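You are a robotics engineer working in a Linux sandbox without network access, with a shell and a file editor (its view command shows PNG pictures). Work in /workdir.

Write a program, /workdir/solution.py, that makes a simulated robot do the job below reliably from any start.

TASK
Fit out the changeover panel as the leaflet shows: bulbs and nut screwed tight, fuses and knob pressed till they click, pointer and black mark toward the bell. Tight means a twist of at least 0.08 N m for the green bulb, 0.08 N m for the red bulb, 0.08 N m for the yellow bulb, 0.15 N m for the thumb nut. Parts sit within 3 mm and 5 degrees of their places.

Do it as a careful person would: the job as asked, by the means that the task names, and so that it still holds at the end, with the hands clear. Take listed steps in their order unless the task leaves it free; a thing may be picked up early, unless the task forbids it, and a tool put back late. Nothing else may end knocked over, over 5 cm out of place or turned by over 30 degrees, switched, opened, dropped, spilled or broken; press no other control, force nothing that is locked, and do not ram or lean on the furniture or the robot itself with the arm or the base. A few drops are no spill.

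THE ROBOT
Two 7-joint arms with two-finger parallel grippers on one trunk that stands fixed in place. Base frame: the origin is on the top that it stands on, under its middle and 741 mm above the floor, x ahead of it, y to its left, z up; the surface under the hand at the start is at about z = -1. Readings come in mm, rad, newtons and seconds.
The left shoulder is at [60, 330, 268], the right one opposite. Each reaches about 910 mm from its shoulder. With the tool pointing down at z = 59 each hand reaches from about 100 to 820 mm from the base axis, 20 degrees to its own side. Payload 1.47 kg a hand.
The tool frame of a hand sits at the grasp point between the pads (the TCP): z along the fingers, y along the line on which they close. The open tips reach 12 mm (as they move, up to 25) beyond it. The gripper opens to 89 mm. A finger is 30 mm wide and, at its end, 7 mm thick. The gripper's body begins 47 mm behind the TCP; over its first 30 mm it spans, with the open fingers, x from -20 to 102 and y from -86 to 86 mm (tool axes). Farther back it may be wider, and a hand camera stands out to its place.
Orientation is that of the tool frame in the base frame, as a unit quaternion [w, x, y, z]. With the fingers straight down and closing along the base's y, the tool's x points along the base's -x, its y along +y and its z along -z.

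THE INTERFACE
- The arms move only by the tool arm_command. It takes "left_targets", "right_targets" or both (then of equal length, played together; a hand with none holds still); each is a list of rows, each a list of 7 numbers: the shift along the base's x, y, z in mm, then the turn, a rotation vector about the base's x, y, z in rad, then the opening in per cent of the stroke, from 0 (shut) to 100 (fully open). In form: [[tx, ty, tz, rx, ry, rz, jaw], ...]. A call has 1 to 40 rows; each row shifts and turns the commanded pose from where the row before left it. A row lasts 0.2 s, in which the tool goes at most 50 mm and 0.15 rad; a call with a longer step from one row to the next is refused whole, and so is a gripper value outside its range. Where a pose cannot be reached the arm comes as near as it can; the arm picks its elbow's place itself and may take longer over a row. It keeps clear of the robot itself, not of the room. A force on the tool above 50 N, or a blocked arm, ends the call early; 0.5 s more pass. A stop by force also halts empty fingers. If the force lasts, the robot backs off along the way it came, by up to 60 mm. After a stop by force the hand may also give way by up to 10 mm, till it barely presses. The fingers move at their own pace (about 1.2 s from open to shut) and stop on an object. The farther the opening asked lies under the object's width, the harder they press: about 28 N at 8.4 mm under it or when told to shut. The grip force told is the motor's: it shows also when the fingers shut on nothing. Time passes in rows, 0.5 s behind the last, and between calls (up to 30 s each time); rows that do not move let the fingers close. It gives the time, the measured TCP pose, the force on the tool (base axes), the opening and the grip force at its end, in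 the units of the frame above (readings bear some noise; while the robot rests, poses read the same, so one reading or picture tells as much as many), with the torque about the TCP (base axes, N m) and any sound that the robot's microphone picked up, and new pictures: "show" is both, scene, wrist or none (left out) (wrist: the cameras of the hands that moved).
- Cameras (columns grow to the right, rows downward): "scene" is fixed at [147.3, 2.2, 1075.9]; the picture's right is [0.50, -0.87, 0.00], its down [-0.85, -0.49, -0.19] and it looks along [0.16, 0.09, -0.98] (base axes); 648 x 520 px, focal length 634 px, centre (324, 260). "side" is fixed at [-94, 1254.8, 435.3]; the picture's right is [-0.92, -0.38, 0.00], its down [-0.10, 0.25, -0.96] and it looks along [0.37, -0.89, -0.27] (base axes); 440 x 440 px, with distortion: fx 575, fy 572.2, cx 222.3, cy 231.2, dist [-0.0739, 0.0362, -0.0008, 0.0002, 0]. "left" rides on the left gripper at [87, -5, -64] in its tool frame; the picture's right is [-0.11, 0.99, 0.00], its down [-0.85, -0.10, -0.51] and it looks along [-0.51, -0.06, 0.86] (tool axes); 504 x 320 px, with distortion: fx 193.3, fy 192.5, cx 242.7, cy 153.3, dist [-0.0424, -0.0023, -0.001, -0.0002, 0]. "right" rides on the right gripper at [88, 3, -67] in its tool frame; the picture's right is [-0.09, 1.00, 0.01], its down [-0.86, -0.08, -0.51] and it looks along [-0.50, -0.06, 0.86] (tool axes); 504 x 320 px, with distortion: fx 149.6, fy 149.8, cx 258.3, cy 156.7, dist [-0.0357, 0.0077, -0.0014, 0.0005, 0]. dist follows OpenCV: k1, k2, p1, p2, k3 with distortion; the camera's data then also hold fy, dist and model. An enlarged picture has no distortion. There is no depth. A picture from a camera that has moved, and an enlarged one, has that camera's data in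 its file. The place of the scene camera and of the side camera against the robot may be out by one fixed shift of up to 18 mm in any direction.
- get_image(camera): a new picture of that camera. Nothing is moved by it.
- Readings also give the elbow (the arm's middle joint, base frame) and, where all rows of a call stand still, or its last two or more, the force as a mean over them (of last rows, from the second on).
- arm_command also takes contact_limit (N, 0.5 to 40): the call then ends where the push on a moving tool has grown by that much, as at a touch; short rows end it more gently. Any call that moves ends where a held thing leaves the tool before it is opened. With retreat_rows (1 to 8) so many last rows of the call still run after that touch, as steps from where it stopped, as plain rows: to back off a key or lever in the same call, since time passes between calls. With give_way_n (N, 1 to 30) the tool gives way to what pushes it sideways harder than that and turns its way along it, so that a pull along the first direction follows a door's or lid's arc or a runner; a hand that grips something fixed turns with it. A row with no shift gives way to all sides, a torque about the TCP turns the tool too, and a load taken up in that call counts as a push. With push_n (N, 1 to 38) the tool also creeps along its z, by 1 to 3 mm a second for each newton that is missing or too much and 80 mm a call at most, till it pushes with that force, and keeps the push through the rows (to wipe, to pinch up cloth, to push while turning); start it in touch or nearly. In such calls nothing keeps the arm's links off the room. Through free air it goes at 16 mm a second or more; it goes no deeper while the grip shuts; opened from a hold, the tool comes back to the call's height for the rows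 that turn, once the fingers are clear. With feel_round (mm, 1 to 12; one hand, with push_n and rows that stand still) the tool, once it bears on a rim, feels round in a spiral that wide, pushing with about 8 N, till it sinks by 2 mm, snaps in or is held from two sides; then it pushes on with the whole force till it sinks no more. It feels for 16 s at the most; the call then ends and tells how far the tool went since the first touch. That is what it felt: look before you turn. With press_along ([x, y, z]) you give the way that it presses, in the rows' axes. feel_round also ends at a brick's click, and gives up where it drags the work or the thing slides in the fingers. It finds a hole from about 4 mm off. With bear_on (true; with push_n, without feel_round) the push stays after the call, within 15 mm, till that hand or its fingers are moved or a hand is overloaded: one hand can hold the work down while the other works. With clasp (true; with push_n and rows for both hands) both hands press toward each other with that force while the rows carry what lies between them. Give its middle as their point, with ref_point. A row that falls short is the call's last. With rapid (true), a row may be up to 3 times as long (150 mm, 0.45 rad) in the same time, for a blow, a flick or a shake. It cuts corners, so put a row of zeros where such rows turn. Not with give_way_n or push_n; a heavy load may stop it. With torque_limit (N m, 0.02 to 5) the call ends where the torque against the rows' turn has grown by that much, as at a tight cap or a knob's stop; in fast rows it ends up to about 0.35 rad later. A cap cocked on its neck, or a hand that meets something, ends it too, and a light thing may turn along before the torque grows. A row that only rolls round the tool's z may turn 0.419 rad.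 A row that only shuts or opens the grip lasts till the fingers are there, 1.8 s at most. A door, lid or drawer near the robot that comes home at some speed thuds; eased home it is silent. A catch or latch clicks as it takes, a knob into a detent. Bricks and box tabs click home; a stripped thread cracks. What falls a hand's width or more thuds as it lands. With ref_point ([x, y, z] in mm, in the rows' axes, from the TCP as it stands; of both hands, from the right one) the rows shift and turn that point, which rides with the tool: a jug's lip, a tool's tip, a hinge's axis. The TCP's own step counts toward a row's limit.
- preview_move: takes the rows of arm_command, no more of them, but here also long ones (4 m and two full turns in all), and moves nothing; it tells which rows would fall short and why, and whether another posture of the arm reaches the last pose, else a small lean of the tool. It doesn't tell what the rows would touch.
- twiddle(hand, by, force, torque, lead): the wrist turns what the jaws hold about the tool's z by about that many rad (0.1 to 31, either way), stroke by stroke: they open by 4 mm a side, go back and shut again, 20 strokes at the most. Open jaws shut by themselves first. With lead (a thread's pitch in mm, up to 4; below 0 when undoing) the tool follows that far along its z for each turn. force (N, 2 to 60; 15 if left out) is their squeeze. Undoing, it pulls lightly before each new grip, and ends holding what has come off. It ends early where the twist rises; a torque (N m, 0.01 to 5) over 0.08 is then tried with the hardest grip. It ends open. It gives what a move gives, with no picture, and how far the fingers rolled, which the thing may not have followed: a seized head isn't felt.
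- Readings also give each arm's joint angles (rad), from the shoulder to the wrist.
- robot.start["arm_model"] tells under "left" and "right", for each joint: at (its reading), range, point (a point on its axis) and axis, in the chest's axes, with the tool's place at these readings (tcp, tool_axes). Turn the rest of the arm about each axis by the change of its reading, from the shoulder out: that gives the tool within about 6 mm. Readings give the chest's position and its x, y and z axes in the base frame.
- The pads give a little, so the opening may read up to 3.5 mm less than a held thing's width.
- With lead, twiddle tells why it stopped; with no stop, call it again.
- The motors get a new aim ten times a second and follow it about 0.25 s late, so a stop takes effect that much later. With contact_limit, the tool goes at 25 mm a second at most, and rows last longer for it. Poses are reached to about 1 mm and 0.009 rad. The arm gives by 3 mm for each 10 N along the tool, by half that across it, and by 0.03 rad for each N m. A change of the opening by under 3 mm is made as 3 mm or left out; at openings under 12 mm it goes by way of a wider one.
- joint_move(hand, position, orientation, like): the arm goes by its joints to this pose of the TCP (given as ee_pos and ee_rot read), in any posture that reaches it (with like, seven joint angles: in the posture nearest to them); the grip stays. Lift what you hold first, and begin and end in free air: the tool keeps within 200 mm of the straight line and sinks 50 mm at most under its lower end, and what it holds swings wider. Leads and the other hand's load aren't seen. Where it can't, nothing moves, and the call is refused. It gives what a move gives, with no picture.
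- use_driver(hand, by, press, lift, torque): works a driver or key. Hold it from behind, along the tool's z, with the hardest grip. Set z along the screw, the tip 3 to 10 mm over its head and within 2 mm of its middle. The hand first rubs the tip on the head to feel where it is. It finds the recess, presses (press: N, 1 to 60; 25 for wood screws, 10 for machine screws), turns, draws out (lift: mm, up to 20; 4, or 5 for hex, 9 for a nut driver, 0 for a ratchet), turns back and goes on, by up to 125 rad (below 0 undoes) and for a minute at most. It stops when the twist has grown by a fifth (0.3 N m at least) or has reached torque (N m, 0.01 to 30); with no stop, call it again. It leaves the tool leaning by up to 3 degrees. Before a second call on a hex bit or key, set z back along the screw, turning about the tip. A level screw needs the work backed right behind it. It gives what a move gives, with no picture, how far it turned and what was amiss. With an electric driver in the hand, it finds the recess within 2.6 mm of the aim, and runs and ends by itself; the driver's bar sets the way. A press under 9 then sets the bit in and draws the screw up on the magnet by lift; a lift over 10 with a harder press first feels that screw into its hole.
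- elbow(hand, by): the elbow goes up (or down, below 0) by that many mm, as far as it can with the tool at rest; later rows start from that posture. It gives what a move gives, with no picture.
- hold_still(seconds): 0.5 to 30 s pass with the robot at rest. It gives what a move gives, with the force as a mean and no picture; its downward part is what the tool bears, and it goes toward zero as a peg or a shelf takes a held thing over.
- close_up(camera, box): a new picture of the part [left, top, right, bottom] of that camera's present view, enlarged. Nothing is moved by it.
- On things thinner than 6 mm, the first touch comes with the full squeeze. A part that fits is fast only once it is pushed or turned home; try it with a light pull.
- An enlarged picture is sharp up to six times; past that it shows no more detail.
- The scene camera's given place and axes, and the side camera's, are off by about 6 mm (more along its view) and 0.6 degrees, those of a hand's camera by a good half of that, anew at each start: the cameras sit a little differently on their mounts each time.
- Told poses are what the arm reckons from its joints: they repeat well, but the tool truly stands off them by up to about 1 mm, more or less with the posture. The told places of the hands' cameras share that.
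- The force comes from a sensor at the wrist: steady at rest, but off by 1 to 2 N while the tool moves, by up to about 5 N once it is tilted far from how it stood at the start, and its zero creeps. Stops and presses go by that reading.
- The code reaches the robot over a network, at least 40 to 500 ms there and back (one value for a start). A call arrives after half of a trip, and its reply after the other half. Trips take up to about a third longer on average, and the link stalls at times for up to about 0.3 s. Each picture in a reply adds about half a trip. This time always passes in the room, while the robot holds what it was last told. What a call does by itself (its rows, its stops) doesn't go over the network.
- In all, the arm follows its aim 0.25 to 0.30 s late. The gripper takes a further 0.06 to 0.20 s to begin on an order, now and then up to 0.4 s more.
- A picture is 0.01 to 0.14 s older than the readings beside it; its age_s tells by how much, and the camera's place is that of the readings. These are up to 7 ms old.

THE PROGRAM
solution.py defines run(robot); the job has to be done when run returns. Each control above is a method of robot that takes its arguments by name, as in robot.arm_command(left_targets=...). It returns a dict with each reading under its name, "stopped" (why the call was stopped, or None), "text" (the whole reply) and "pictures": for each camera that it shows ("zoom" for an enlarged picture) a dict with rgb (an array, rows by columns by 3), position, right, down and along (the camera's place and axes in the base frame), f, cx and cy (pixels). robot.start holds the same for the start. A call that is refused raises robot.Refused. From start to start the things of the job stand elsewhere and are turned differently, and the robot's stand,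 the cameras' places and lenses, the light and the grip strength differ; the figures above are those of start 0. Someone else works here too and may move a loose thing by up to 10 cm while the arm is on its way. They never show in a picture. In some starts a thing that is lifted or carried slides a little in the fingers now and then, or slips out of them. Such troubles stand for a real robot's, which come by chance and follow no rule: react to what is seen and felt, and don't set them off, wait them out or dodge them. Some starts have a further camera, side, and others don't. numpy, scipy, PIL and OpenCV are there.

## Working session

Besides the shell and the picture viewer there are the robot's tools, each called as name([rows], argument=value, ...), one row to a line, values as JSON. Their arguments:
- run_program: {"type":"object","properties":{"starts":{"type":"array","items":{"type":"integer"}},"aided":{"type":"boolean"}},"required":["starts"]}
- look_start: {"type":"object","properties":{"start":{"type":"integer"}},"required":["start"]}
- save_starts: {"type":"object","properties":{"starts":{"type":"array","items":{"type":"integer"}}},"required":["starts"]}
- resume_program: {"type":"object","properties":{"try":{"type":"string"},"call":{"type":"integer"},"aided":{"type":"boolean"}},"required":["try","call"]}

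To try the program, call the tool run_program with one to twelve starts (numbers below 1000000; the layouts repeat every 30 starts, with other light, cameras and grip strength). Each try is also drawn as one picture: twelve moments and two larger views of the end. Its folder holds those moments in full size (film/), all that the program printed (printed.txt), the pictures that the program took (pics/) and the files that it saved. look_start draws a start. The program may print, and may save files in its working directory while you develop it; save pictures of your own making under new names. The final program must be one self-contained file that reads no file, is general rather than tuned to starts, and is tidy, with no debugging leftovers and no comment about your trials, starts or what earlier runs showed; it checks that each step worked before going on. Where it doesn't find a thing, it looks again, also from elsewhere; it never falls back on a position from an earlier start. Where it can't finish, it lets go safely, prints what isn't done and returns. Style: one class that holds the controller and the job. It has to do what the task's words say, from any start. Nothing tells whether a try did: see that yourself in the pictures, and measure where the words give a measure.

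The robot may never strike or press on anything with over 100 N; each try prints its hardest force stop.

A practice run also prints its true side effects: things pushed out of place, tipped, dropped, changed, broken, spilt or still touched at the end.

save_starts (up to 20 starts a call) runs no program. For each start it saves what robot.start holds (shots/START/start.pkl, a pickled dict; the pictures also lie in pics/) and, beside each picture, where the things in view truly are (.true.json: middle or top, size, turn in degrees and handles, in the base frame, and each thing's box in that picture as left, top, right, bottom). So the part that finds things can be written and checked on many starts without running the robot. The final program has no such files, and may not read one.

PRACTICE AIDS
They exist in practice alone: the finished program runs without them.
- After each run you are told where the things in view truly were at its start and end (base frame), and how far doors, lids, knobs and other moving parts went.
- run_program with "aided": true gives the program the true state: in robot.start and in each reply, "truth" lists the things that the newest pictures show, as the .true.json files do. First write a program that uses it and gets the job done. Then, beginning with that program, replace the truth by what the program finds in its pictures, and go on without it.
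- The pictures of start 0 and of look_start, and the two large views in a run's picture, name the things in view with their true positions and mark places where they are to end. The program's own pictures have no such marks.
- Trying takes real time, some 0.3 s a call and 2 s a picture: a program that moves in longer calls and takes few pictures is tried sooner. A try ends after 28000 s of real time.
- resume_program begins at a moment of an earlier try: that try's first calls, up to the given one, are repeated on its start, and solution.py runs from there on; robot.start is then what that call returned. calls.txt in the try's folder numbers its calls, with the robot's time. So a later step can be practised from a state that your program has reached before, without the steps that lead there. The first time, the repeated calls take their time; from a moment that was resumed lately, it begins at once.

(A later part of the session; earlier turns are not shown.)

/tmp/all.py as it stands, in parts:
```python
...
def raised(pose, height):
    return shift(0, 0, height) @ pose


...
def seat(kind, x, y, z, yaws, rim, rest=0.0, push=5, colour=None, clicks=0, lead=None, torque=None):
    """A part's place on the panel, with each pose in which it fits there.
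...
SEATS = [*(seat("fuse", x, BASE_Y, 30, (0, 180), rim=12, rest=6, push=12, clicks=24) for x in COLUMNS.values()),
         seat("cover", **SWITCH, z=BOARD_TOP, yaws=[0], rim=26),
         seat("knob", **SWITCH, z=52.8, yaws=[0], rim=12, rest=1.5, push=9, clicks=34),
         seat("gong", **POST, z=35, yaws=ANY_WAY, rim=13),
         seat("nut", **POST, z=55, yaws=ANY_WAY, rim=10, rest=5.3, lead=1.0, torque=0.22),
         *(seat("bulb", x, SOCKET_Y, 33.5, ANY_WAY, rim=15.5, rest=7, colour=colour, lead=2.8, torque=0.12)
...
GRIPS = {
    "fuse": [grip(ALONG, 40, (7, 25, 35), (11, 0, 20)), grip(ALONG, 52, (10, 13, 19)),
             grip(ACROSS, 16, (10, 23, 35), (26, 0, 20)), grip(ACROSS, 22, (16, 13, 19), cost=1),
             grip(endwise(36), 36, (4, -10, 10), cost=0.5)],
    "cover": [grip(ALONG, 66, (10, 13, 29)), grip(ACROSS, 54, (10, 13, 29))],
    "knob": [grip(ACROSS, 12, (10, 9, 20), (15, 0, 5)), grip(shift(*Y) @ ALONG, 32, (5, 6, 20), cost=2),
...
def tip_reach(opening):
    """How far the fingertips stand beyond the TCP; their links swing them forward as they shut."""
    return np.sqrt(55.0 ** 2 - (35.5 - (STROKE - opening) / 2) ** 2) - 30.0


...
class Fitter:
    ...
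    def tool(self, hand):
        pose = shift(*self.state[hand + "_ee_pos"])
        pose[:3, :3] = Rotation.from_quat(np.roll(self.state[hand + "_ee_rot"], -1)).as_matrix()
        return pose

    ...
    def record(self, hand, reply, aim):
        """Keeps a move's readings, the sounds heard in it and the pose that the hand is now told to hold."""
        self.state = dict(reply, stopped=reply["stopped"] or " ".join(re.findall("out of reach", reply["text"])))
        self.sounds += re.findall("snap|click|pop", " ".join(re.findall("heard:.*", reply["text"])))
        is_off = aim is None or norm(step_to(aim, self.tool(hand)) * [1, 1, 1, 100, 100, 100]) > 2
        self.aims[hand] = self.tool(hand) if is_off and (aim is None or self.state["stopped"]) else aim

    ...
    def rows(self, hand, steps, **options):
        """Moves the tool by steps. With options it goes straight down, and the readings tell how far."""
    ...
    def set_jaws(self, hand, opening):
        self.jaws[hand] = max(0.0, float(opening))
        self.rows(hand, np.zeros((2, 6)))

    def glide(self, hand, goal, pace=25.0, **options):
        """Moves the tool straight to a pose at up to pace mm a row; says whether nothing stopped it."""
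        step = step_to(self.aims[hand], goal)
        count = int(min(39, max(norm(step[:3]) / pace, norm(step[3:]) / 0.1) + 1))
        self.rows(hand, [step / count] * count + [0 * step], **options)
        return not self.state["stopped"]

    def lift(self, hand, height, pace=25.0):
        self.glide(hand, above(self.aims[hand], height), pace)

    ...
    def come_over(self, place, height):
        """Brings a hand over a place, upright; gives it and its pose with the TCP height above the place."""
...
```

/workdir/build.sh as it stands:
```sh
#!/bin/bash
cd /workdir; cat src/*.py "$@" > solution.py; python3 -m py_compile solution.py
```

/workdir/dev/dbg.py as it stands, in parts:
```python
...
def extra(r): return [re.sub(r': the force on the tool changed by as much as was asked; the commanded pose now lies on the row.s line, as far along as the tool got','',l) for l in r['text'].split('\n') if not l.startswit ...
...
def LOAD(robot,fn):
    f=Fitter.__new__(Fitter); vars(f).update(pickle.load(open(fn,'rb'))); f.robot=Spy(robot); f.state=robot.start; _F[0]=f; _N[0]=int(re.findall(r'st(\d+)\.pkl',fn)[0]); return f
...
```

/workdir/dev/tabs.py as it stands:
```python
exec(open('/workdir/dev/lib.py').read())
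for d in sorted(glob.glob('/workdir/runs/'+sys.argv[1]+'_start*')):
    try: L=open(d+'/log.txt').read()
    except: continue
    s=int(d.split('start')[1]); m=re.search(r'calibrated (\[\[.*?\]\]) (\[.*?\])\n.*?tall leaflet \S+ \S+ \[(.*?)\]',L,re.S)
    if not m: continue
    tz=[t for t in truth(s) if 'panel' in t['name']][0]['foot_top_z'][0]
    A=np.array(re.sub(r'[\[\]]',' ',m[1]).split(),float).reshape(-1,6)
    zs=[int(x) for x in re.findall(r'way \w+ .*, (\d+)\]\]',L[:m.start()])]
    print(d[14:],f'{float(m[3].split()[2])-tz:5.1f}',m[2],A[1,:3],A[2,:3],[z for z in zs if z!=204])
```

run_program(starts=[69,79,60,61,62,63,64,65,67,68,70,71])

```text
start 69: the program ran to its end; ended at 984 s after 417 calls; force stops 0; side effects: none; picture: runs/041_start69/film.png
truly, at the start (base frame, mm): changeover panel middle [356.0, 61.0, 31.0], turned -92.0 degrees; switch cover middle [437.0, -186.0, 14.0], turned 146.0 degrees; bell gong middle [408.0, -290.0, 9.0], turned 136.0 degrees; green bulb middle [250.0, 477.0, 13.0], turned 83.0 degrees; red bulb middle [195.0, 350.0, 13.0], turned 159.0 degrees; yellow bulb middle [394.0, 482.0, 13.0], turned 82.0 degrees; porcelain fuse middle [187.0, 233.0, 10.0], turned -98.0 degrees; porcelain fuse middle [484.0, 453.0, 10.0], turned 91.0 degrees; porcelain fuse middle [515.0, 83.0, 10.0], turned -67.0 degrees; pointer knob middle [338.0, -206.0, 9.0], turned -149.0 degrees; thumb nut middle [261.0, -237.0, 6.0], turned 120.0 degrees; bulb block middle [354.0, 302.0, 11.0], turned -104.0 degrees; grooved block middle [390.0, 380.0, 8.0], turned -98.0 degrees; leaflet middle [665.0, 54.0, 131.0], turned -91.0 degrees; istikan tea glass middle [683.0, 502.0, 44.0], turned -43.0 degrees; blue-rimmed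 tea saucer middle [683.0, 502.0, 8.0], turned -56.0 degrees
truly, at the end (base frame, mm): changeover panel middle [357.0, 60.0, 31.0], turned -92.0 degrees; switch cover middle [302.0, -45.0, 36.0], turned -93.0 degrees; bell gong middle [415.0, -50.0, 44.0], turned 134.0 degrees; green bulb middle [432.0, 182.0, 63.0], turned 141.0 degrees; red bulb middle [429.0, 115.0, 63.0], turned 160.0 degrees; yellow bulb middle [426.0, 48.0, 62.0], turned 141.0 degrees; porcelain fuse middle [309.0, 120.0, 47.0], turned -92.0 degrees; porcelain fuse middle [312.0, 187.0, 47.0], turned -92.0 degrees; porcelain fuse middle [306.0, 53.0, 47.0], turned -93.0 degrees; pointer knob middle [303.0, -46.0, 62.0], turned -93.0 degrees; thumb nut middle [416.0, -51.0, 61.0], turned 107.0 degrees; grooved block middle [390.0, 380.0, 8.0], turned -98.0 degrees
The panel is fitted out.

start 79: the program ran to its end; ended at 1217 s after 514 calls; force stops 0; side effects: none; picture: runs/041_start79/film.png
truly, at the start (base frame, mm): changeover panel middle [328.0, -144.0, 29.0], turned -93.0 degrees; switch cover middle [187.0, -421.0, 12.0], turned 3.0 degrees; bell gong middle [267.0, -533.0, 7.0], turned -80.0 degrees; green bulb middle [485.0, 69.0, 11.0], turned 47.0 degrees; red bulb middle [89.0, 124.0, 11.0], turned 124.0 degrees; yellow bulb middle [507.0, -51.0, 11.0], turned 30.0 degrees; porcelain fuse middle [511.0, 140.0, 8.0], turned 70.0 degrees; porcelain fuse middle [163.0, 157.0, 8.0], turned -166.0 degrees; porcelain fuse middle [278.0, 311.0, 8.0], turned -12.0 degrees; pointer knob middle [499.0, -484.0, 7.0], turned 143.0 degrees; thumb nut middle [380.0, -367.0, 4.0], turned -41.0 degrees; leaflet middle [650.0, -153.0, 129.0], turned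 -90.0 degrees; bulb block middle [344.0, 110.0, 9.0], turned -94.0 degrees; grooved block middle [321.0, 222.0, 6.0], turned -103.0 degrees
truly, at the end (base frame, mm): changeover panel middle [328.0, -143.0, 29.0], turned -93.0 degrees; switch cover middle [273.0, -249.0, 34.0], turned -93.0 degrees; bell gong middle [387.0, -255.0, 42.0], turned -23.0 degrees; green bulb middle [404.0, -22.0, 60.0], turned -77.0 degrees; red bulb middle [400.0, -89.0, 60.0], turned 156.0 degrees; yellow bulb middle [397.0, -156.0, 60.0], turned 173.0 degrees; porcelain fuse middle [281.0, -83.0, 45.0], turned -93.0 degrees; porcelain fuse middle [278.0, -150.0, 45.0], turned -93.0 degrees; porcelain fuse middle [284.0, -16.0, 45.0], turned 87.0 degrees; pointer knob middle [274.0, -249.0, 60.0], turned -93.0 degrees; thumb nut middle [387.0, -254.0, 59.0], turned -68.0 degrees; scrap tray middle [374.0, 1005.0, 8.0], turned -94.0 degrees; broad beans tin middle [616.0, -651.0, 51.0], turned -65.0 degrees
fuse: it does not lie as it was thought to
The panel is fitted out.

start 60: the program ran to its end; ended at 1172 s after 474 calls; force stops 0; side effects: none; picture: runs/041_start60/film.png
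truly, at the start (base frame, mm): changeover panel middle [299.0, 65.0, 26.0], turned -85.0 degrees; switch cover middle [337.0, -282.0, 9.0], turned -85.0 degrees; bell gong middle [373.0, -163.0, 4.0], turned -20.0 degrees; green bulb middle [171.0, 485.0, 8.0], turned 104.0 degrees; red bulb middle [458.0, 123.0, 8.0], turned 81.0 degrees; yellow bulb middle [470.0, 228.0, 8.0], turned -108.0 degrees; porcelain fuse middle [287.0, 487.0, 5.0], turned -21.0 degrees; porcelain fuse middle [455.0, 320.0, 5.0], turned -84.0 degrees; porcelain fuse middle [484.0, 424.0, 5.0], turned 40.0 degrees; pointer knob middle [160.0, -250.0, 4.0], turned 38.0 degrees; thumb nut middle [434.0, -318.0, 1.0], turned -46.0 degrees; leaflet middle [624.0, 162.0, 126.0], turned -87.0 degrees; bulb block middle [275.0, 310.0, 6.0], turned -82.0 degrees; grooved block middle [241.0, 382.0, 3.0], turned -82.0 degrees; istikan tea glass middle [571.0, 607.0, 39.0], turned -29.0 degrees; blue-rimmed tea saucer middle [571.0, 607.0, 3.0], turned -41.0 degrees
truly, at the end (base frame, mm): changeover panel middle [299.0, 65.0, 26.0], turned -85.0 degrees; switch cover middle [259.0, -47.0, 31.0], turned -85.0 degrees; bell gong middle [372.0, -37.0, 39.0], turned 47.0 degrees; green bulb middle [358.0, 195.0, 57.0], turned -129.0 degrees; red bulb middle [364.0, 129.0, 57.0], turned -133.0 degrees; yellow bulb middle [370.0, 62.0, 57.0], turned 148.0 degrees; porcelain fuse middle [244.0, 118.0, 42.0], turned -85.0 degrees; porcelain fuse middle [250.0, 51.0, 42.0], turned -85.0 degrees; porcelain fuse middle [238.0, 185.0, 42.0], turned -85.0 degrees; pointer knob middle [260.0, -47.0, 57.0], turned -85.0 degrees; thumb nut middle [372.0, -37.0, 56.0], turned 114.0 degrees; istikan tea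 glass middle [571.0, 607.0, 39.0], turned -29.0 degrees; blue-rimmed tea saucer middle [571.0, 607.0, 3.0], turned -41.0 degrees; grooved block middle [241.0, 382.0, 3.0], turned -82.0 degrees
red bulb: it does not lie as it was thought to
The panel is fitted out.

start 61: the program ran to its end; ended at 1159 s after 442 calls; force stops 0; side effects: none; picture: runs/041_start61/film.png
truly, at the start (base frame, mm): changeover panel middle [373.0, -145.0, 28.0], turned -80.0 degrees; switch cover middle [539.0, -366.0, 10.0], turned -111.0 degrees; bell gong middle [400.0, -419.0, 5.0], turned -108.0 degrees; green bulb middle [506.0, -6.0, 9.0], turned -25.0 degrees; red bulb middle [533.0, -134.0, 9.0], turned -107.0 degrees; yellow bulb middle [190.0, 230.0, 9.0], turned -149.0 degrees; porcelain fuse middle [189.0, -60.0, 6.0], turned 115.0 degrees; porcelain fuse middle [74.0, 72.0, 6.0], turned 59.0 degrees; porcelain fuse middle [518.0, 171.0, 6.0], turned 35.0 degrees; pointer knob middle [205.0, -389.0, 6.0], turned -11.0 degrees; thumb nut middle [457.0, -482.0, 2.0], turned -162.0 degrees; bulb block middle [361.0, 94.0, 7.0], turned -81.0 degrees; leaflet middle [693.0, -96.0, 128.0], turned -84.0 degrees; grooved block middle [320.0, 162.0, 5.0], turned -80.0 degrees; istikan tea glass middle [663.0, 380.0, 41.0], turned -66.0 degrees; blue-rimmed tea saucer middle [663.0, 380.0, 5.0], turned -78.0 degrees
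truly, at the end (base frame, mm): changeover panel middle [373.0, -145.0, 28.0], turned -80.0 degrees; switch cover middle [343.0, -260.0, 32.0], turned -80.0 degrees; bell gong middle [456.0, -240.0, 40.0], turned -111.0 degrees; green bulb middle [419.0, -9.0, 59.0], turned 166.0 degrees; red bulb middle [432.0, -75.0, 59.0], turned 136.0 degrees; yellow bulb middle [444.0, -141.0, 59.0], turned 139.0 degrees; porcelain fuse middle [314.0, -97.0, 43.0], turned 101.0 degrees; porcelain fuse middle [326.0, -163.0, 43.0], turned -80.0 degrees; porcelain fuse middle [302.0, -31.0, 44.0], turned -80.0 degrees; pointer knob middle [344.0, -260.0, 59.0], turned -79.0 degrees; thumb nut middle [456.0, -240.0, 57.0], turned 168.0 degrees; scrap tray middle [151.0, 955.0, 6.0], turned -80.0 degrees; tomato paste tin middle [566.0, 796.0, 53.0], turned -67.0 degrees
green bulb: it does not lie as it was thought to
The panel is fitted out.

start 62: the program ran to its end; ended at 1094 s after 453 calls; force stops 0; side effects: none; picture: runs/041_start62/film.png
truly, at the start (base frame, mm): changeover panel middle [273.0, -43.0, 23.0], turned -81.0 degrees; switch cover middle [333.0, -263.0, 6.0], turned 148.0 degrees; bell gong middle [257.0, -484.0, 1.0], turned 180.0 degrees; green bulb middle [111.0, -45.0, 5.0], turned 165.0 degrees; red bulb middle [480.0, 39.0, 5.0], turned 97.0 degrees; yellow bulb middle [452.0, 198.0, 5.0], turned 65.0 degrees; porcelain fuse middle [41.0, 204.0, 2.0], turned 12.0 degrees; porcelain fuse middle [202.0, 381.0, 2.0], turned -170.0 degrees; porcelain fuse middle [284.0, 364.0, 2.0], turned -13.0 degrees; pointer knob middle [220.0, -265.0, 1.0], turned 151.0 degrees; thumb nut middle [262.0, -409.0, -2.0], turned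 -54.0 degrees; leaflet middle [631.0, -9.0, 123.0], turned -81.0 degrees; bulb block middle [261.0, 182.0, 3.0], turned -81.0 degrees; grooved block middle [286.0, 287.0, 0.0], turned -89.0 degrees
truly, at the end (base frame, mm): changeover panel middle [273.0, -43.0, 23.0], turned -80.0 degrees; switch cover middle [242.0, -157.0, 28.0], turned -81.0 degrees; bell gong middle [353.0, -139.0, 36.0], turned -110.0 degrees; green bulb middle [321.0, 92.0, 54.0], turned 128.0 degrees; red bulb middle [332.0, 26.0, 54.0], turned -176.0 degrees; yellow bulb middle [343.0, -40.0, 54.0], turned 169.0 degrees; porcelain fuse middle [225.0, -60.0, 39.0], turned -81.0 degrees; porcelain fuse middle [214.0, 6.0, 39.0], turned 100.0 degrees; porcelain fuse middle [203.0, 72.0, 39.0], turned -81.0 degrees; pointer knob middle [242.0, -157.0, 54.0], turned -80.0 degrees; thumb nut middle [354.0, -139.0, 53.0], turned -129.0 degrees; tomato paste tin middle [506.0, 894.0, 48.0], turned -68.0 degrees; scrap tray middle [95.0, 1061.0, 2.0], turned -81.0 degrees; istikan tea glass middle [576.0, 533.0, 36.0], turned -131.0 degrees; blue-rimmed tea saucer middle [576.0, 533.0, 0.0], turned -144.0 degrees
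The panel is fitted out.

start 63: the program ran to its end; ended at 1259 s after 550 calls; force stops 0; side effects: none; picture: runs/041_start63/film.png
truly, at the start (base frame, mm): changeover panel middle [296.0, 135.0, 31.0], turned -95.0 degrees; switch cover middle [292.0, -224.0, 13.0], turned 31.0 degrees; bell gong middle [376.0, -266.0, 8.0], turned -91.0 degrees; green bulb middle [441.0, 36.0, 12.0], turned -95.0 degrees; red bulb middle [520.0, 433.0, 12.0], turned 15.0 degrees; yellow bulb middle [470.0, 170.0, 12.0], turned -116.0 degrees; porcelain fuse middle [359.0, 549.0, 9.0], turned 160.0 degrees; porcelain fuse middle [479.0, 318.0, 9.0], turned -83.0 degrees; porcelain fuse middle [92.0, 220.0, 9.0], turned -66.0 degrees; pointer knob middle [446.0, -21.0, 9.0], turned -33.0 degrees; thumb nut middle [190.0, -210.0, 5.0], turned -79.0 degrees; bulb block middle [332.0, 376.0, 10.0], turned -105.0 degrees; grooved block middle [336.0, 468.0, 8.0], turned -102.0 degrees; leaflet middle [624.0, 98.0, 131.0], turned -93.0 degrees; istikan tea glass middle [659.0, 539.0, 44.0], turned -93.0 degrees; blue-rimmed tea saucer middle [659.0, 539.0, 8.0], turned -106.0 degrees
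truly, at the end (base frame, mm): changeover panel middle [296.0, 134.0, 31.0], turned -95.0 degrees; switch cover middle [236.0, 32.0, 35.0], turned -95.0 degrees; bell gong middle [350.0, 22.0, 43.0], turned -95.0 degrees; green bulb middle [377.0, 253.0, 62.0], turned -180.0 degrees; red bulb middle [371.0, 186.0, 62.0], turned 155.0 degrees; yellow bulb middle [365.0, 119.0, 62.0], turned 137.0 degrees; porcelain fuse middle [258.0, 263.0, 46.0], turned 85.0 degrees; porcelain fuse middle [251.0, 197.0, 46.0], turned 85.0 degrees; porcelain fuse middle [246.0, 130.0, 46.0], turned -95.0 degrees; pointer knob middle [238.0, 31.0, 62.0], turned -96.0 degrees; thumb nut middle [350.0, 21.0, 60.0], turned -81.0 degrees; grooved block middle [336.0, 468.0, 8.0], turned -102.0 degrees; bulb block middle [332.0, 376.0, 10.0], turned -105.0 degrees
nut: stopped (left hand): the held thing left the tool; the commanded pose is now the measured one
nut: stopped (left hand): the held thing left the tool; the commanded pose is now the measured one
The panel is fitted out.

start 64: the program ran to its end; ended at 1061 s after 405 calls; force stops 0; side effects: none; picture: runs/041_start64/film.png
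truly, at the start (base frame, mm): changeover panel middle [357.0, -85.0, 24.0], turned -72.0 degrees; switch cover middle [282.0, -467.0, 7.0], turned -92.0 degrees; bell gong middle [340.0, -354.0, 2.0], turned -164.0 degrees; green bulb middle [472.0, 205.0, 6.0], turned 20.0 degrees; red bulb middle [105.0, 158.0, 6.0], turned 120.0 degrees; yellow bulb middle [157.0, -43.0, 6.0], turned -99.0 degrees; porcelain fuse middle [167.0, 306.0, 3.0], turned 21.0 degrees; porcelain fuse middle [415.0, 328.0, 3.0], turned -63.0 degrees; porcelain fuse middle [304.0, 323.0, 3.0], turned -91.0 degrees; pointer knob middle [89.0, -192.0, 2.0], turned -177.0 degrees; thumb nut middle [474.0, -376.0, -1.0], turned 62.0 degrees; bulb block middle [283.0, 159.0, 4.0], turned -77.0 degrees; grooved block middle [291.0, 247.0, 1.0], turned -83.0 degrees; istikan tea glass middle [574.0, 434.0, 37.0], turned -128.0 degrees; leaflet middle [656.0, -45.0, 125.0], turned -82.0 degrees; blue-rimmed tea saucer middle [574.0, 434.0, 2.0], turned -141.0 degrees
truly, at the end (base frame, mm): changeover panel middle [356.0, -85.0, 24.0], turned -72.0 degrees; switch cover middle [343.0, -204.0, 29.0], turned -72.0 degrees; bell gong middle [451.0, -166.0, 37.0], turned -71.0 degrees; green bulb middle [383.0, 56.0, 56.0], turned -122.0 degrees; red bulb middle [405.0, -8.0, 56.0], turned 87.0 degrees; yellow bulb middle [426.0, -71.0, 56.0], turned 42.0 degrees; porcelain fuse middle [312.0, -109.0, 40.0], turned -72.0 degrees; porcelain fuse middle [291.0, -45.0, 40.0], turned 109.0 degrees; porcelain fuse middle [269.0, 18.0, 40.0], turned 108.0 degrees; pointer knob middle [344.0, -203.0, 55.0], turned -71.0 degrees; thumb nut middle [451.0, -167.0, 54.0], turned -170.0 degrees; tomato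 paste tin middle [551.0, 868.0, 49.0], turned -68.0 degrees
The panel is fitted out.

start 65: the program ran to its end; ended at 1157 s after 439 calls; force stops 0; side effects: none; picture: runs/041_start65/film.png
truly, at the start (base frame, mm): changeover panel middle [298.0, 62.0, 28.0], turned -104.0 degrees; switch cover middle [251.0, -363.0, 10.0], turned -82.0 degrees; bell gong middle [295.0, -199.0, 5.0], turned 51.0 degrees; green bulb middle [352.0, 279.0, 9.0], turned 49.0 degrees; red bulb middle [486.0, 250.0, 9.0], turned 122.0 degrees; yellow bulb middle [222.0, 366.0, 9.0], turned 130.0 degrees; porcelain fuse middle [359.0, 537.0, 6.0], turned 45.0 degrees; porcelain fuse middle [582.0, 368.0, 6.0], turned 30.0 degrees; porcelain fuse middle [494.0, 442.0, 6.0], turned 99.0 degrees; pointer knob middle [434.0, -229.0, 6.0], turned 79.0 degrees; thumb nut middle [239.0, -250.0, 2.0], turned -102.0 degrees; grooved block middle [317.0, 457.0, 5.0], turned -90.0 degrees; bulb block middle [332.0, 322.0, 7.0], turned -94.0 degrees; leaflet middle [649.0, 69.0, 128.0], turned -92.0 degrees; istikan tea glass middle [638.0, 598.0, 41.0], turned -124.0 degrees; blue-rimmed tea saucer middle [638.0, 598.0, 5.0], turned -136.0 degrees
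truly, at the end (base frame, mm): changeover panel middle [298.0, 62.0, 28.0], turned -104.0 degrees; switch cover middle [224.0, -30.0, 32.0], turned -104.0 degrees; bell gong middle [335.0, -58.0, 40.0], turned 167.0 degrees; green bulb middle [396.0, 167.0, 59.0], turned -90.0 degrees; red bulb middle [380.0, 102.0, 59.0], turned 129.0 degrees; yellow bulb middle [364.0, 37.0, 59.0], turned 156.0 degrees; porcelain fuse middle [280.0, 195.0, 43.0], turned -104.0 degrees; porcelain fuse middle [248.0, 65.0, 44.0], turned -104.0 degrees; porcelain fuse middle [264.0, 130.0, 43.0], turned -104.0 degrees; pointer knob middle [225.0, -31.0, 59.0], turned -104.0 degrees; thumb nut middle [335.0, -58.0, 57.0], turned -50.0 degrees; grooved block middle [317.0, 457.0, 5.0], turned -90.0 degrees; istikan tea glass middle [638.0, 598.0, 41.0], turned -124.0 degrees
The panel is fitted out.

start 67: the program ran to its end; ended at 1246 s after 489 calls; force stops 0; side effects: none; picture: runs/041_start67/film.png
truly, at the start (base frame, mm): changeover panel middle [309.0, -61.0, 32.0], turned -77.0 degrees; switch cover middle [432.0, -354.0, 14.0], turned 114.0 degrees; bell gong middle [301.0, -382.0, 9.0], turned -77.0 degrees; green bulb middle [482.0, -34.0, 13.0], turned 23.0 degrees; red bulb middle [463.0, 39.0, 13.0], turned 107.0 degrees; yellow bulb middle [87.0, 147.0, 13.0], turned 86.0 degrees; porcelain fuse middle [217.0, 331.0, 10.0], turned -90.0 degrees; porcelain fuse middle [450.0, 280.0, 10.0], turned 77.0 degrees; porcelain fuse middle [437.0, 189.0, 10.0], turned 44.0 degrees; pointer knob middle [348.0, -509.0, 10.0], turned 80.0 degrees; thumb nut middle [465.0, -259.0, 6.0], turned 127.0 degrees; bulb block middle [275.0, 161.0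, 11.0], turned -77.0 degrees; leaflet middle [638.0, 44.0, 132.0], turned -79.0 degrees; grooved block middle [221.0, 256.0, 9.0], turned -70.0 degrees; istikan tea glass middle [555.0, 440.0, 45.0], turned -119.0 degrees; blue-rimmed tea saucer middle [555.0, 440.0, 9.0], turned -131.0 degrees
truly, at the end (base frame, mm): changeover panel middle [310.0, -61.0, 32.0], turned -78.0 degrees; switch cover middle [285.0, -177.0, 36.0], turned -78.0 degrees; bell gong middle [396.0, -152.0, 44.0], turned -141.0 degrees; green bulb middle [352.0, 76.0, 63.0], turned 46.0 degrees; red bulb middle [366.0, 11.0, 63.0], turned -5.0 degrees; yellow bulb middle [381.0, -55.0, 63.0], turned 173.0 degrees; porcelain fuse middle [235.0, 50.0, 47.0], turned 103.0 degrees; porcelain fuse middle [263.0, -81.0, 47.0], turned -78.0 degrees; porcelain fuse middle [249.0, -15.0, 47.0], turned -77.0 degrees; pointer knob middle [286.0, -177.0, 63.0], turned -78.0 degrees; thumb nut middle [396.0, -153.0, 61.0], turned 101.0 degrees; tomato paste tin middle [476.0, 888.0, 57.0], turned -64.0 degrees; scrap tray middle [55.0, 1029.0, 10.0], turned -77.0 degrees
green bulb: it slipped out of the fingers
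The panel is fitted out.

start 68: the program ran to its end; ended at 1021 s after 437 calls; force stops 0; side effects: none; picture: runs/041_start68/film.png
truly, at the start (base frame, mm): changeover panel middle [313.0, -180.0, 23.0], turned -85.0 degrees; switch cover middle [342.0, -645.0, 6.0], turned 2.0 degrees; bell gong middle [375.0, -457.0, 1.0], turned -61.0 degrees; green bulb middle [135.0, 213.0, 5.0], turned -136.0 degrees; red bulb middle [460.0, 1.0, 5.0], turned 73.0 degrees; yellow bulb middle [295.0, 88.0, 5.0], turned 175.0 degrees; porcelain fuse middle [308.0, 271.0, 2.0], turned 53.0 degrees; porcelain fuse middle [479.0, 181.0, 2.0], turned 43.0 degrees; porcelain fuse middle [153.0, 50.0, 2.0], turned -5.0 degrees; pointer knob middle [491.0, -497.0, 1.0], turned -178.0 degrees; thumb nut middle [470.0, -331.0, -2.0], turned 178.0 degrees; bulb block middle [306.0, 49.0, 3.0], turned -84.0 degrees; grooved block middle [266.0, 145.0, 0.0], turned -81.0 degrees; leaflet middle [645.0, -199.0, 123.0], turned -81.0 degrees
truly, at the end (base frame, mm): changeover panel middle [313.0, -180.0, 23.0], turned -85.0 degrees; switch cover middle [273.0, -292.0, 28.0], turned -85.0 degrees; bell gong middle [386.0, -282.0, 36.0], turned 20.0 degrees; green bulb middle [372.0, -49.0, 54.0], turned -121.0 degrees; red bulb middle [378.0, -116.0, 54.0], turned 176.0 degrees; yellow bulb middle [384.0, -183.0, 54.0], turned 153.0 degrees; porcelain fuse middle [252.0, -60.0, 39.0], turned -85.0 degrees; porcelain fuse middle [258.0, -127.0, 39.0], turned 95.0 degrees; porcelain fuse middle [264.0, -193.0, 40.0], turned -85.0 degrees; pointer knob middle [274.0, -292.0, 54.0], turned -85.0 degrees; thumb nut middle [387.0, -282.0, 52.0],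 turned -169.0 degrees; scrap tray middle [193.0, 937.0, 2.0], turned -84.0 degrees; tomato paste tin middle [594.0, 746.0, 48.0], turned -71.0 degrees
knob: stopped (right hand): the held thing left the tool; the commanded pose is now the measured one
The panel is fitted out.

start 70: the program ran to its end; ended at 1174 s after 507 calls; force stops 0; side effects: none; picture: runs/041_start70/film.png
truly, at the start (base frame, mm): changeover panel middle [330.0, -192.0, 24.0], turned -94.0 degrees; switch cover middle [346.0, -488.0, 7.0], turned -166.0 degrees; bell gong middle [489.0, -263.0, 2.0], turned 142.0 degrees; green bulb middle [513.0, -68.0, 6.0], turned 100.0 degrees; red bulb middle [473.0, 229.0, 6.0], turned -17.0 degrees; yellow bulb middle [164.0, -36.0, 6.0], turned -103.0 degrees; porcelain fuse middle [592.0, 29.0, 3.0], turned 163.0 degrees; porcelain fuse middle [202.0, 173.0, 3.0], turned 121.0 degrees; porcelain fuse middle [517.0, 13.0, 3.0], turned 89.0 degrees; pointer knob middle [83.0, -453.0, 2.0], turned -35.0 degrees; thumb nut middle [326.0, -386.0, -1.0], turned -129.0 degrees; leaflet middle [647.0, -270.0, 124.0], turned -97.0 degrees; grooved block middle [378.0, 140.0, 1.0], turned -92.0 degrees; bulb block middle [349.0, 58.0, 4.0], turned -96.0 degrees; broad beans tin middle [573.0, -743.0, 46.0], turned -96.0 degrees; istikan tea glass middle [723.0, 309.0, 37.0], turned -142.0 degrees
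truly, at the end (base frame, mm): changeover panel middle [330.0, -192.0, 24.0], turned -94.0 degrees; switch cover middle [272.0, -296.0, 29.0], turned -94.0 degrees; bell gong middle [386.0, -305.0, 37.0], turned 18.0 degrees; green bulb middle [409.0, -73.0, 55.0], turned -148.0 degrees; red bulb middle [404.0, -140.0, 55.0], turned 64.0 degrees; yellow bulb middle [399.0, -206.0, 55.0], turned 19.0 degrees; porcelain fuse middle [284.0, -131.0, 40.0], turned 86.0 degrees; porcelain fuse middle [280.0, -198.0, 40.0], turned 86.0 degrees; porcelain fuse middle [289.0, -64.0, 40.0], turned 86.0 degrees; pointer knob middle [273.0, -296.0, 55.0], turned -94.0 degrees; thumb nut middle [386.0, -305.0, 54.0], turned -110.0 degrees; scrap tray middle [415.0, 951.0, 3.0], turned -96.0 degrees; broad beans tin middle [573.0, -743.0, 46.0], turned -96.0 degrees
The panel is fitted out.

start 71: the program ran to its end; ended at 1122 s after 456 calls; force stops 0; side effects: none; picture: runs/041_start71/film.png
truly, at the start (base frame, mm): changeover panel middle [382.0, -142.0, 29.0], turned -77.0 degrees; switch cover middle [425.0, -443.0, 11.0], turned 43.0 degrees; bell gong middle [120.0, -193.0, 6.0], turned 82.0 degrees; green bulb middle [407.0, 83.0, 10.0], turned 146.0 degrees; red bulb middle [201.0, -130.0, 10.0], turned -88.0 degrees; yellow bulb middle [467.0, 198.0, 10.0], turned -79.0 degrees; porcelain fuse middle [100.0, -66.0, 7.0], turned 23.0 degrees; porcelain fuse middle [106.0, 158.0, 7.0], turned 107.0 degrees; porcelain fuse middle [272.0, 279.0, 7.0], turned -156.0 degrees; pointer knob middle [319.0, -520.0, 7.0], turned 41.0 degrees; thumb nut middle [214.0, -303.0, 3.0], turned -153.0 degrees; leaflet middle [650.0, -101.0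, 129.0], turned -86.0 degrees; bulb block middle [314.0, 139.0, 8.0], turned -82.0 degrees; broad beans tin middle [736.0, -555.0, 50.0], turned -26.0 degrees; grooved block middle [302.0, 223.0, 6.0], turned -82.0 degrees
truly, at the end (base frame, mm): changeover panel middle [382.0, -142.0, 29.0], turned -77.0 degrees; switch cover middle [357.0, -259.0, 33.0], turned -77.0 degrees; bell gong middle [469.0, -232.0, 41.0], turned -145.0 degrees; green bulb middle [423.0, -4.0, 60.0], turned -125.0 degrees; red bulb middle [438.0, -70.0, 60.0], turned 50.0 degrees; yellow bulb middle [452.0, -135.0, 60.0], turned 141.0 degrees; porcelain fuse middle [306.0, -31.0, 44.0], turned 103.0 degrees; porcelain fuse middle [336.0, -162.0, 44.0], turned -77.0 degrees; porcelain fuse middle [321.0, -96.0, 44.0], turned 103.0 degrees; pointer knob middle [358.0, -258.0, 60.0], turned -77.0 degrees; thumb nut middle [468.0, -233.0, 58.0], turned -105.0 degrees; tomato paste tin middle [578.0, 845.0, 54.0], turned -69.0 degrees
The panel is fitted out.
```

```bash
cd /workdir; python3 dev/tabs.py 041 | cut -c1-100; grep "twiddle" runs/041_start69/log.txt | cut -c1-420; grep SAVED runs/041_start69/log.txt | tail -3; grep SAVED runs/041_start64/log.txt | tail -3; tail -3 runs/041_start69/calls.txt
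cat > dev/xtight.py <<'E'
def run(robot):
    try:
        fn=open('/workdir/dev/resume.txt').read().strip(); f=LOAD(robot,fn)
        for p in f.parts:
            if p.seat: p.seat=[s for s in SEATS if np.allclose(s.poses[0],p.seat.poses[0])][0]
        for place in SEATS[6:]:
            way=GRIPS[place.kind][0]
            hand,home=f.come_over(place,way.face[:,2].min()+tip_reach(way.width))
            f.set_jaws(hand,way.width+14); f.glide(hand,raised(home,45)); f.glide(hand,home,contact_limit=5)
            f.rows(hand,np.zeros((3,6))); t0=f.state[hand+'_ft_torque'][2]
            f.set_jaws(hand,way.width-9); f.rows(hand,np.zeros((3,6)))
            T=[f.state[hand+'_ft_torque'][2]-t0]; a0=f.tool(hand)
            for k in range(14):
                f.rows(hand,[np.r_[0,0,0,0,0,.012 if k<10 else .05],np.zeros(6),np.zeros(6)]); T.append(f.state[hand+'_ft_torque'][2]-t0)
            print(place.name,np.round(T,3).tolist())
            f.set_jaws(hand,way.width+14); f.lift(hand,70)
    except (Exception,Cap): print(traceback.format_exc())
E
```

```text
041_start60   0.4 [0.94 0.9  0.93 0.92 0.94 0.92 0.92 0.9  0.9  0.94] [-2.22  1.76 -2.76] [-3.39  2.
041_start61   0.8 [0.93 0.92 0.92 0.93 0.93 0.93 0.91 0.91 0.93 0.94] [-0.94  0.32 -6.38] [-0.83  1.
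041_start62   0.3 [0.88 0.87 0.9  0.9  0.91 0.91 0.91 0.93 0.93 0.93] [0.29 1.94 4.11] [-0.5  -1.67 
041_start63   1.1 [0.93 0.92 0.91 0.94 0.93 0.93 0.92 0.92 0.94 0.93] [-0.4  -1.24 -3.58] [-0.2   1.
041_start64   1.1 [0.91 0.91 0.91 0.92 0.93 0.87 0.88 0.89 0.91 0.9 ] [-1.05  4.18  6.06] [-0.43 -0.
041_start65   1.0 [0.93 0.9  0.93 0.93 0.92 0.9  0.89 0.91 0.91 0.91] [ 1.18 -1.32  3.51] [-5.38  1.
041_start67   1.4 [0.92 0.89 0.9  0.92 0.92 0.85 0.86 0.85 0.86 0.88] [ 1.87 -2.83  1.49] [ 4.71  0.
041_start68  -0.2 [0.87 0.85 0.83 0.9  0.87 0.93 0.93 0.93 0.93 0.92] [ 0.29 -1.54 -1.3 ] [-2.22 -2.
041_start69   0.6 [0.93 0.93 0.93 0.94 0.94 0.89 0.87 0.87 0.87 0.89] [  9.28  -1.87 -13.43] [ 2.42 
041_start70   0.5 [0.94 0.94 0.94 0.93 0.93 0.92 0.94 0.92 0.92 0.91] [-2.13  3.47  1.52] [-4.13 -1.
041_start71   1.1 [0.93 0.94 0.94 0.93 0.94 0.91 0.88 0.89 0.9  0.92] [0.03 2.61 3.08] [ 0.62 -3.26 
041_start79   0.2 [0.92 0.9  0.94 0.92 0.93 0.9  0.92 0.9  0.91 0.94] [-1.36  4.36  0.73] [ 5.7   1.
[437 c282]    > twiddle left {'by': 31, 'torque': 0.22, 'lead': 1.0} [415.8, -49.2, 84.5] F [0.6, 0.2, 0.0] T [-0.03, 0.09, -0.01] w 34.80 0.00 ['fingers rolled: 19.024', 'strokes: 7']
[501 c283]    > twiddle left {'by': 31, 'torque': 0.22, 'lead': 1.0} [417.1, -49.4, 81.1] F [0.3, -0.1, -0.5] T [0.02, 0.05, -0.01] w 34.40 0.20 ['fingers rolled: 15.708', 'strokes: 6']
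[561 c284]    > twiddle left {'by': 31, 'torque': 0.22, 'lead': 1.0} [416.1, -49.2, 81.0] F [0.7, -0.1, -0.1] T [0.02, 0.11, -0.02] w 34.00 0.00 ['fingers rolled: 3.176', 'strokes: 4', 'stopped: the twist at the wrist rose to the torque asked for']
[647 c323]    > twiddle left {'by': 31, 'torque': 0.12, 'lead': 2.8} [431.9, 182.9, 84.5] F [0.2, 0.5, 0.2] T [-0.07, 0.03, -0.01] w 41.60 0.10 ['fingers rolled: 15.394', 'strokes: 8', 'stopped: the twist at the wrist rose to the torque asked for']
[794 c376]    > twiddle left {'by': 31, 'torque': 0.12, 'lead': 2.8} [429.8, 115.6, 84.9] F [0.6, 0.3, -0.2] T [-0.03, 0.1, -0.01] w 41.20 0.10 ['fingers rolled: 15.219', 'strokes: 8', 'stopped: the twist at the wrist rose to the torque asked for']
[914 c411]    > twiddle left {'by': 31, 'torque': 0.12, 'lead': 2.8} [426.3, 48.4, 83.8] F [0.8, 0.3, -0.1] T [-0.05, 0.13, -0.01] w 41.60 0.00 ['fingers rolled: 15.149', 'strokes: 7', 'stopped: the twist at the wrist rose to the torque asked for']
[866 c378] SAVED 378
[978 c413] SAVED 413
[984 c417] SAVED 417
[937 c365] SAVED 365
[1053 c401] SAVED 401
[1060 c405] SAVED 405
415 982.7 s joint_move
416 983.5 s arm_command
417 983.6 s close_up
```

```bash
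cd /workdir && echo /workdir/runs/041_start69/st417.pkl > dev/resume.txt && ./build.sh dev/dbg.py dev/xtight.py
```

```text
(no output)
```

resume_program(try="041_start69", call=417)

```text
start 69: the program ran to its end; ended at 1131 s after 105 calls; force stops 0; side effects: none; picture: runs/042_start69/film.png
truly, at the start (base frame, mm): changeover panel middle [356.0, 61.0, 31.0], turned -92.0 degrees; switch cover middle [437.0, -186.0, 14.0], turned 146.0 degrees; bell gong middle [408.0, -290.0, 9.0], turned 136.0 degrees; green bulb middle [250.0, 477.0, 13.0], turned 83.0 degrees; red bulb middle [195.0, 350.0, 13.0], turned 159.0 degrees; yellow bulb middle [394.0, 482.0, 13.0], turned 82.0 degrees; porcelain fuse middle [187.0, 233.0, 10.0], turned -98.0 degrees; porcelain fuse middle [484.0, 453.0, 10.0], turned 91.0 degrees; porcelain fuse middle [515.0, 83.0, 10.0], turned -67.0 degrees; pointer knob middle [338.0, -206.0, 9.0], turned -149.0 degrees; thumb nut middle [261.0, -237.0, 6.0], turned 120.0 degrees; bulb block middle [354.0, 302.0, 11.0], turned -104.0 degrees; grooved block middle [390.0, 380.0, 8.0], turned -98.0 degrees; leaflet middle [665.0, 54.0, 131.0], turned -91.0 degrees; istikan tea glass middle [683.0, 502.0, 44.0], turned -43.0 degrees; blue-rimmed tea saucer middle [683.0, 502.0, 8.0], turned -56.0 degrees
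truly, at the end (base frame, mm): changeover panel middle [357.0, 60.0, 31.0], turned -92.0 degrees; switch cover middle [302.0, -45.0, 36.0], turned -93.0 degrees; bell gong middle [415.0, -50.0, 44.0], turned 134.0 degrees; green bulb middle [432.0, 182.0, 63.0], turned 159.0 degrees; red bulb middle [429.0, 115.0, 63.0], turned 178.0 degrees; yellow bulb middle [426.0, 48.0, 63.0], turned 156.0 degrees; porcelain fuse middle [309.0, 120.0, 47.0], turned -92.0 degrees; porcelain fuse middle [312.0, 187.0, 47.0], turned -92.0 degrees; porcelain fuse middle [306.0, 53.0, 47.0], turned -93.0 degrees; pointer knob middle [303.0, -46.0, 62.0], turned -93.0 degrees; thumb nut middle [416.0, -51.0, 61.0], turned 108.0 degrees; leaflet middle [665.0, 54.0, 131.0], turned -91.0 degrees; bulb block middle [354.0, 302.0, 11.0], turned -104.0 degrees; grooved block middle [390.0, 380.0, 8.0], turned -98.0 degrees
nut [0.04, -0.02, 0.03, -0.06, -0.05, -0.06, -0.01, 0.05, 0.01, 0.1, 0.0, -0.09, -0.22, -0.24, -0.22]
green bulb [0.0, -0.14, -0.11, -0.12, -0.12, -0.09, -0.11, -0.11, -0.09, -0.1, -0.09, -0.07, -0.03, -0.04, -0.01]
red bulb [-0.01, -0.12, -0.14, -0.12, -0.11, -0.12, -0.1, -0.11, -0.11, -0.09, -0.1, -0.06, -0.07, -0.04, -0.03]
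yellow bulb [0.03, -0.08, -0.11, -0.07, -0.08, -0.08, -0.07, -0.09, -0.04, -0.07, -0.06, -0.07, -0.06, -0.04, -0.02]
```

```bash
cd /workdir && cat > dev/xtight2.py <<'E'
def run(robot):
    try:
        fn=open('/workdir/dev/resume.txt').read().strip(); f=LOAD(robot,fn)
        for p in f.parts:
            if p.seat: p.seat=[s for s in SEATS if np.allclose(s.poses[0],p.seat.poses[0])][0]
        for place,tqs in ((SEATS[7],(.16,.2,.25,.3,.36,.43,.5,.6)),(SEATS[6],(.3,.37,.45,.55,.7))):
            way=GRIPS[place.kind][0]
            hand,home=f.come_over(place,way.face[:,2].min()+tip_reach(way.width))
            f.set_jaws(hand,way.width+14); f.glide(hand,raised(home,45)); f.glide(hand,home,contact_limit=5)
            for tq in tqs:
                r=f.robot.twiddle(hand=hand,by=2,torque=tq,lead=place.lead); f.record(hand,r,None)
                print(place.name,tq,extra(r))
                if 'crack' in r['text']: break
            f.set_jaws(hand,way.width+14); f.lift(hand,70)
    except (Exception,Cap): print(traceback.format_exc())
E
./build.sh dev/dbg.py dev/xtight2.py
```

```text
(no output)
```

resume_program(try="041_start69", call=417)

```text
start 69: the program ran to its end; ended at 1204 s after 31 calls; force stops 0; side effects: none; picture: runs/043_start69/film.png
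truly, at the start (base frame, mm): changeover panel middle [356.0, 61.0, 31.0], turned -92.0 degrees; switch cover middle [437.0, -186.0, 14.0], turned 146.0 degrees; bell gong middle [408.0, -290.0, 9.0], turned 136.0 degrees; green bulb middle [250.0, 477.0, 13.0], turned 83.0 degrees; red bulb middle [195.0, 350.0, 13.0], turned 159.0 degrees; yellow bulb middle [394.0, 482.0, 13.0], turned 82.0 degrees; porcelain fuse middle [187.0, 233.0, 10.0], turned -98.0 degrees; porcelain fuse middle [484.0, 453.0, 10.0], turned 91.0 degrees; porcelain fuse middle [515.0, 83.0, 10.0], turned -67.0 degrees; pointer knob middle [338.0, -206.0, 9.0], turned -149.0 degrees; thumb nut middle [261.0, -237.0, 6.0], turned 120.0 degrees; bulb block middle [354.0, 302.0, 11.0], turned -104.0 degrees; grooved block middle [390.0, 380.0, 8.0], turned -98.0 degrees; leaflet middle [665.0, 54.0, 131.0], turned -91.0 degrees; istikan tea glass middle [683.0, 502.0, 44.0], turned -43.0 degrees; blue-rimmed tea saucer middle [683.0, 502.0, 8.0], turned -56.0 degrees
truly, at the end (base frame, mm): changeover panel middle [357.0, 60.0, 31.0], turned -92.0 degrees; switch cover middle [302.0, -45.0, 36.0], turned -93.0 degrees; bell gong middle [415.0, -50.0, 44.0], turned 134.0 degrees; green bulb middle [432.0, 182.0, 62.0], turned 136.0 degrees; red bulb middle [429.0, 115.0, 63.0], turned 160.0 degrees; yellow bulb middle [426.0, 48.0, 62.0], turned 141.0 degrees; porcelain fuse middle [309.0, 120.0, 47.0], turned -92.0 degrees; porcelain fuse middle [312.0, 187.0, 47.0], turned -92.0 degrees; porcelain fuse middle [306.0, 53.0, 47.0], turned -93.0 degrees; pointer knob middle [303.0, -46.0, 62.0], turned -93.0 degrees; thumb nut middle [416.0, -51.0, 61.0], turned 106.0 degrees; leaflet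 middle [665.0, 54.0, 131.0], turned -91.0 degrees; bulb block middle [354.0, 302.0, 11.0], turned -104.0 degrees
green bulb 0.16 ['fingers rolled: 0.017', 'strokes: 2', 'stopped: the twist at the wrist rose to the torque asked for']
green bulb 0.2 ['fingers rolled: 0.017', 'strokes: 2', 'stopped: the twist at the wrist rose to the torque asked for']
green bulb 0.25 ['fingers rolled: 0.017', 'strokes: 2', 'stopped: the twist at the wrist rose to the torque asked for']
green bulb 0.3 ['fingers rolled: 0.017', 'strokes: 2', 'stopped: the twist at the wrist rose to the torque asked for']
green bulb 0.36 ['fingers rolled: 0.122', 'strokes: 2', 'stopped: the twist at the wrist rose to the torque asked for']
green bulb 0.43 ['fingers rolled: 0.122', 'strokes: 2', 'stopped: the twist at the wrist rose to the torque asked for']
green bulb 0.5 ['fingers rolled: 0.122', 'strokes: 2', 'stopped: the twist at the wrist rose to the torque asked for']
green bulb 0.6 ['fingers rolled: 0.506', 'strokes: 2', 'stopped: the twist at the wrist rose to the torque asked for']
nut 0.3 ['fingers rolled: 0.367', 'strokes: 2', 'stopped: the twist at the wrist rose to the torque asked for']
nut 0.37 ['fingers rolled: 2.007', 'strokes: 2']
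nut 0.45 ['fingers rolled: 2.007', 'strokes: 3']
nut 0.55 ['fingers rolled: 2.007', 'strokes: 2']
nut 0.7 ['fingers rolled: 2.007', 'strokes: 2']
```

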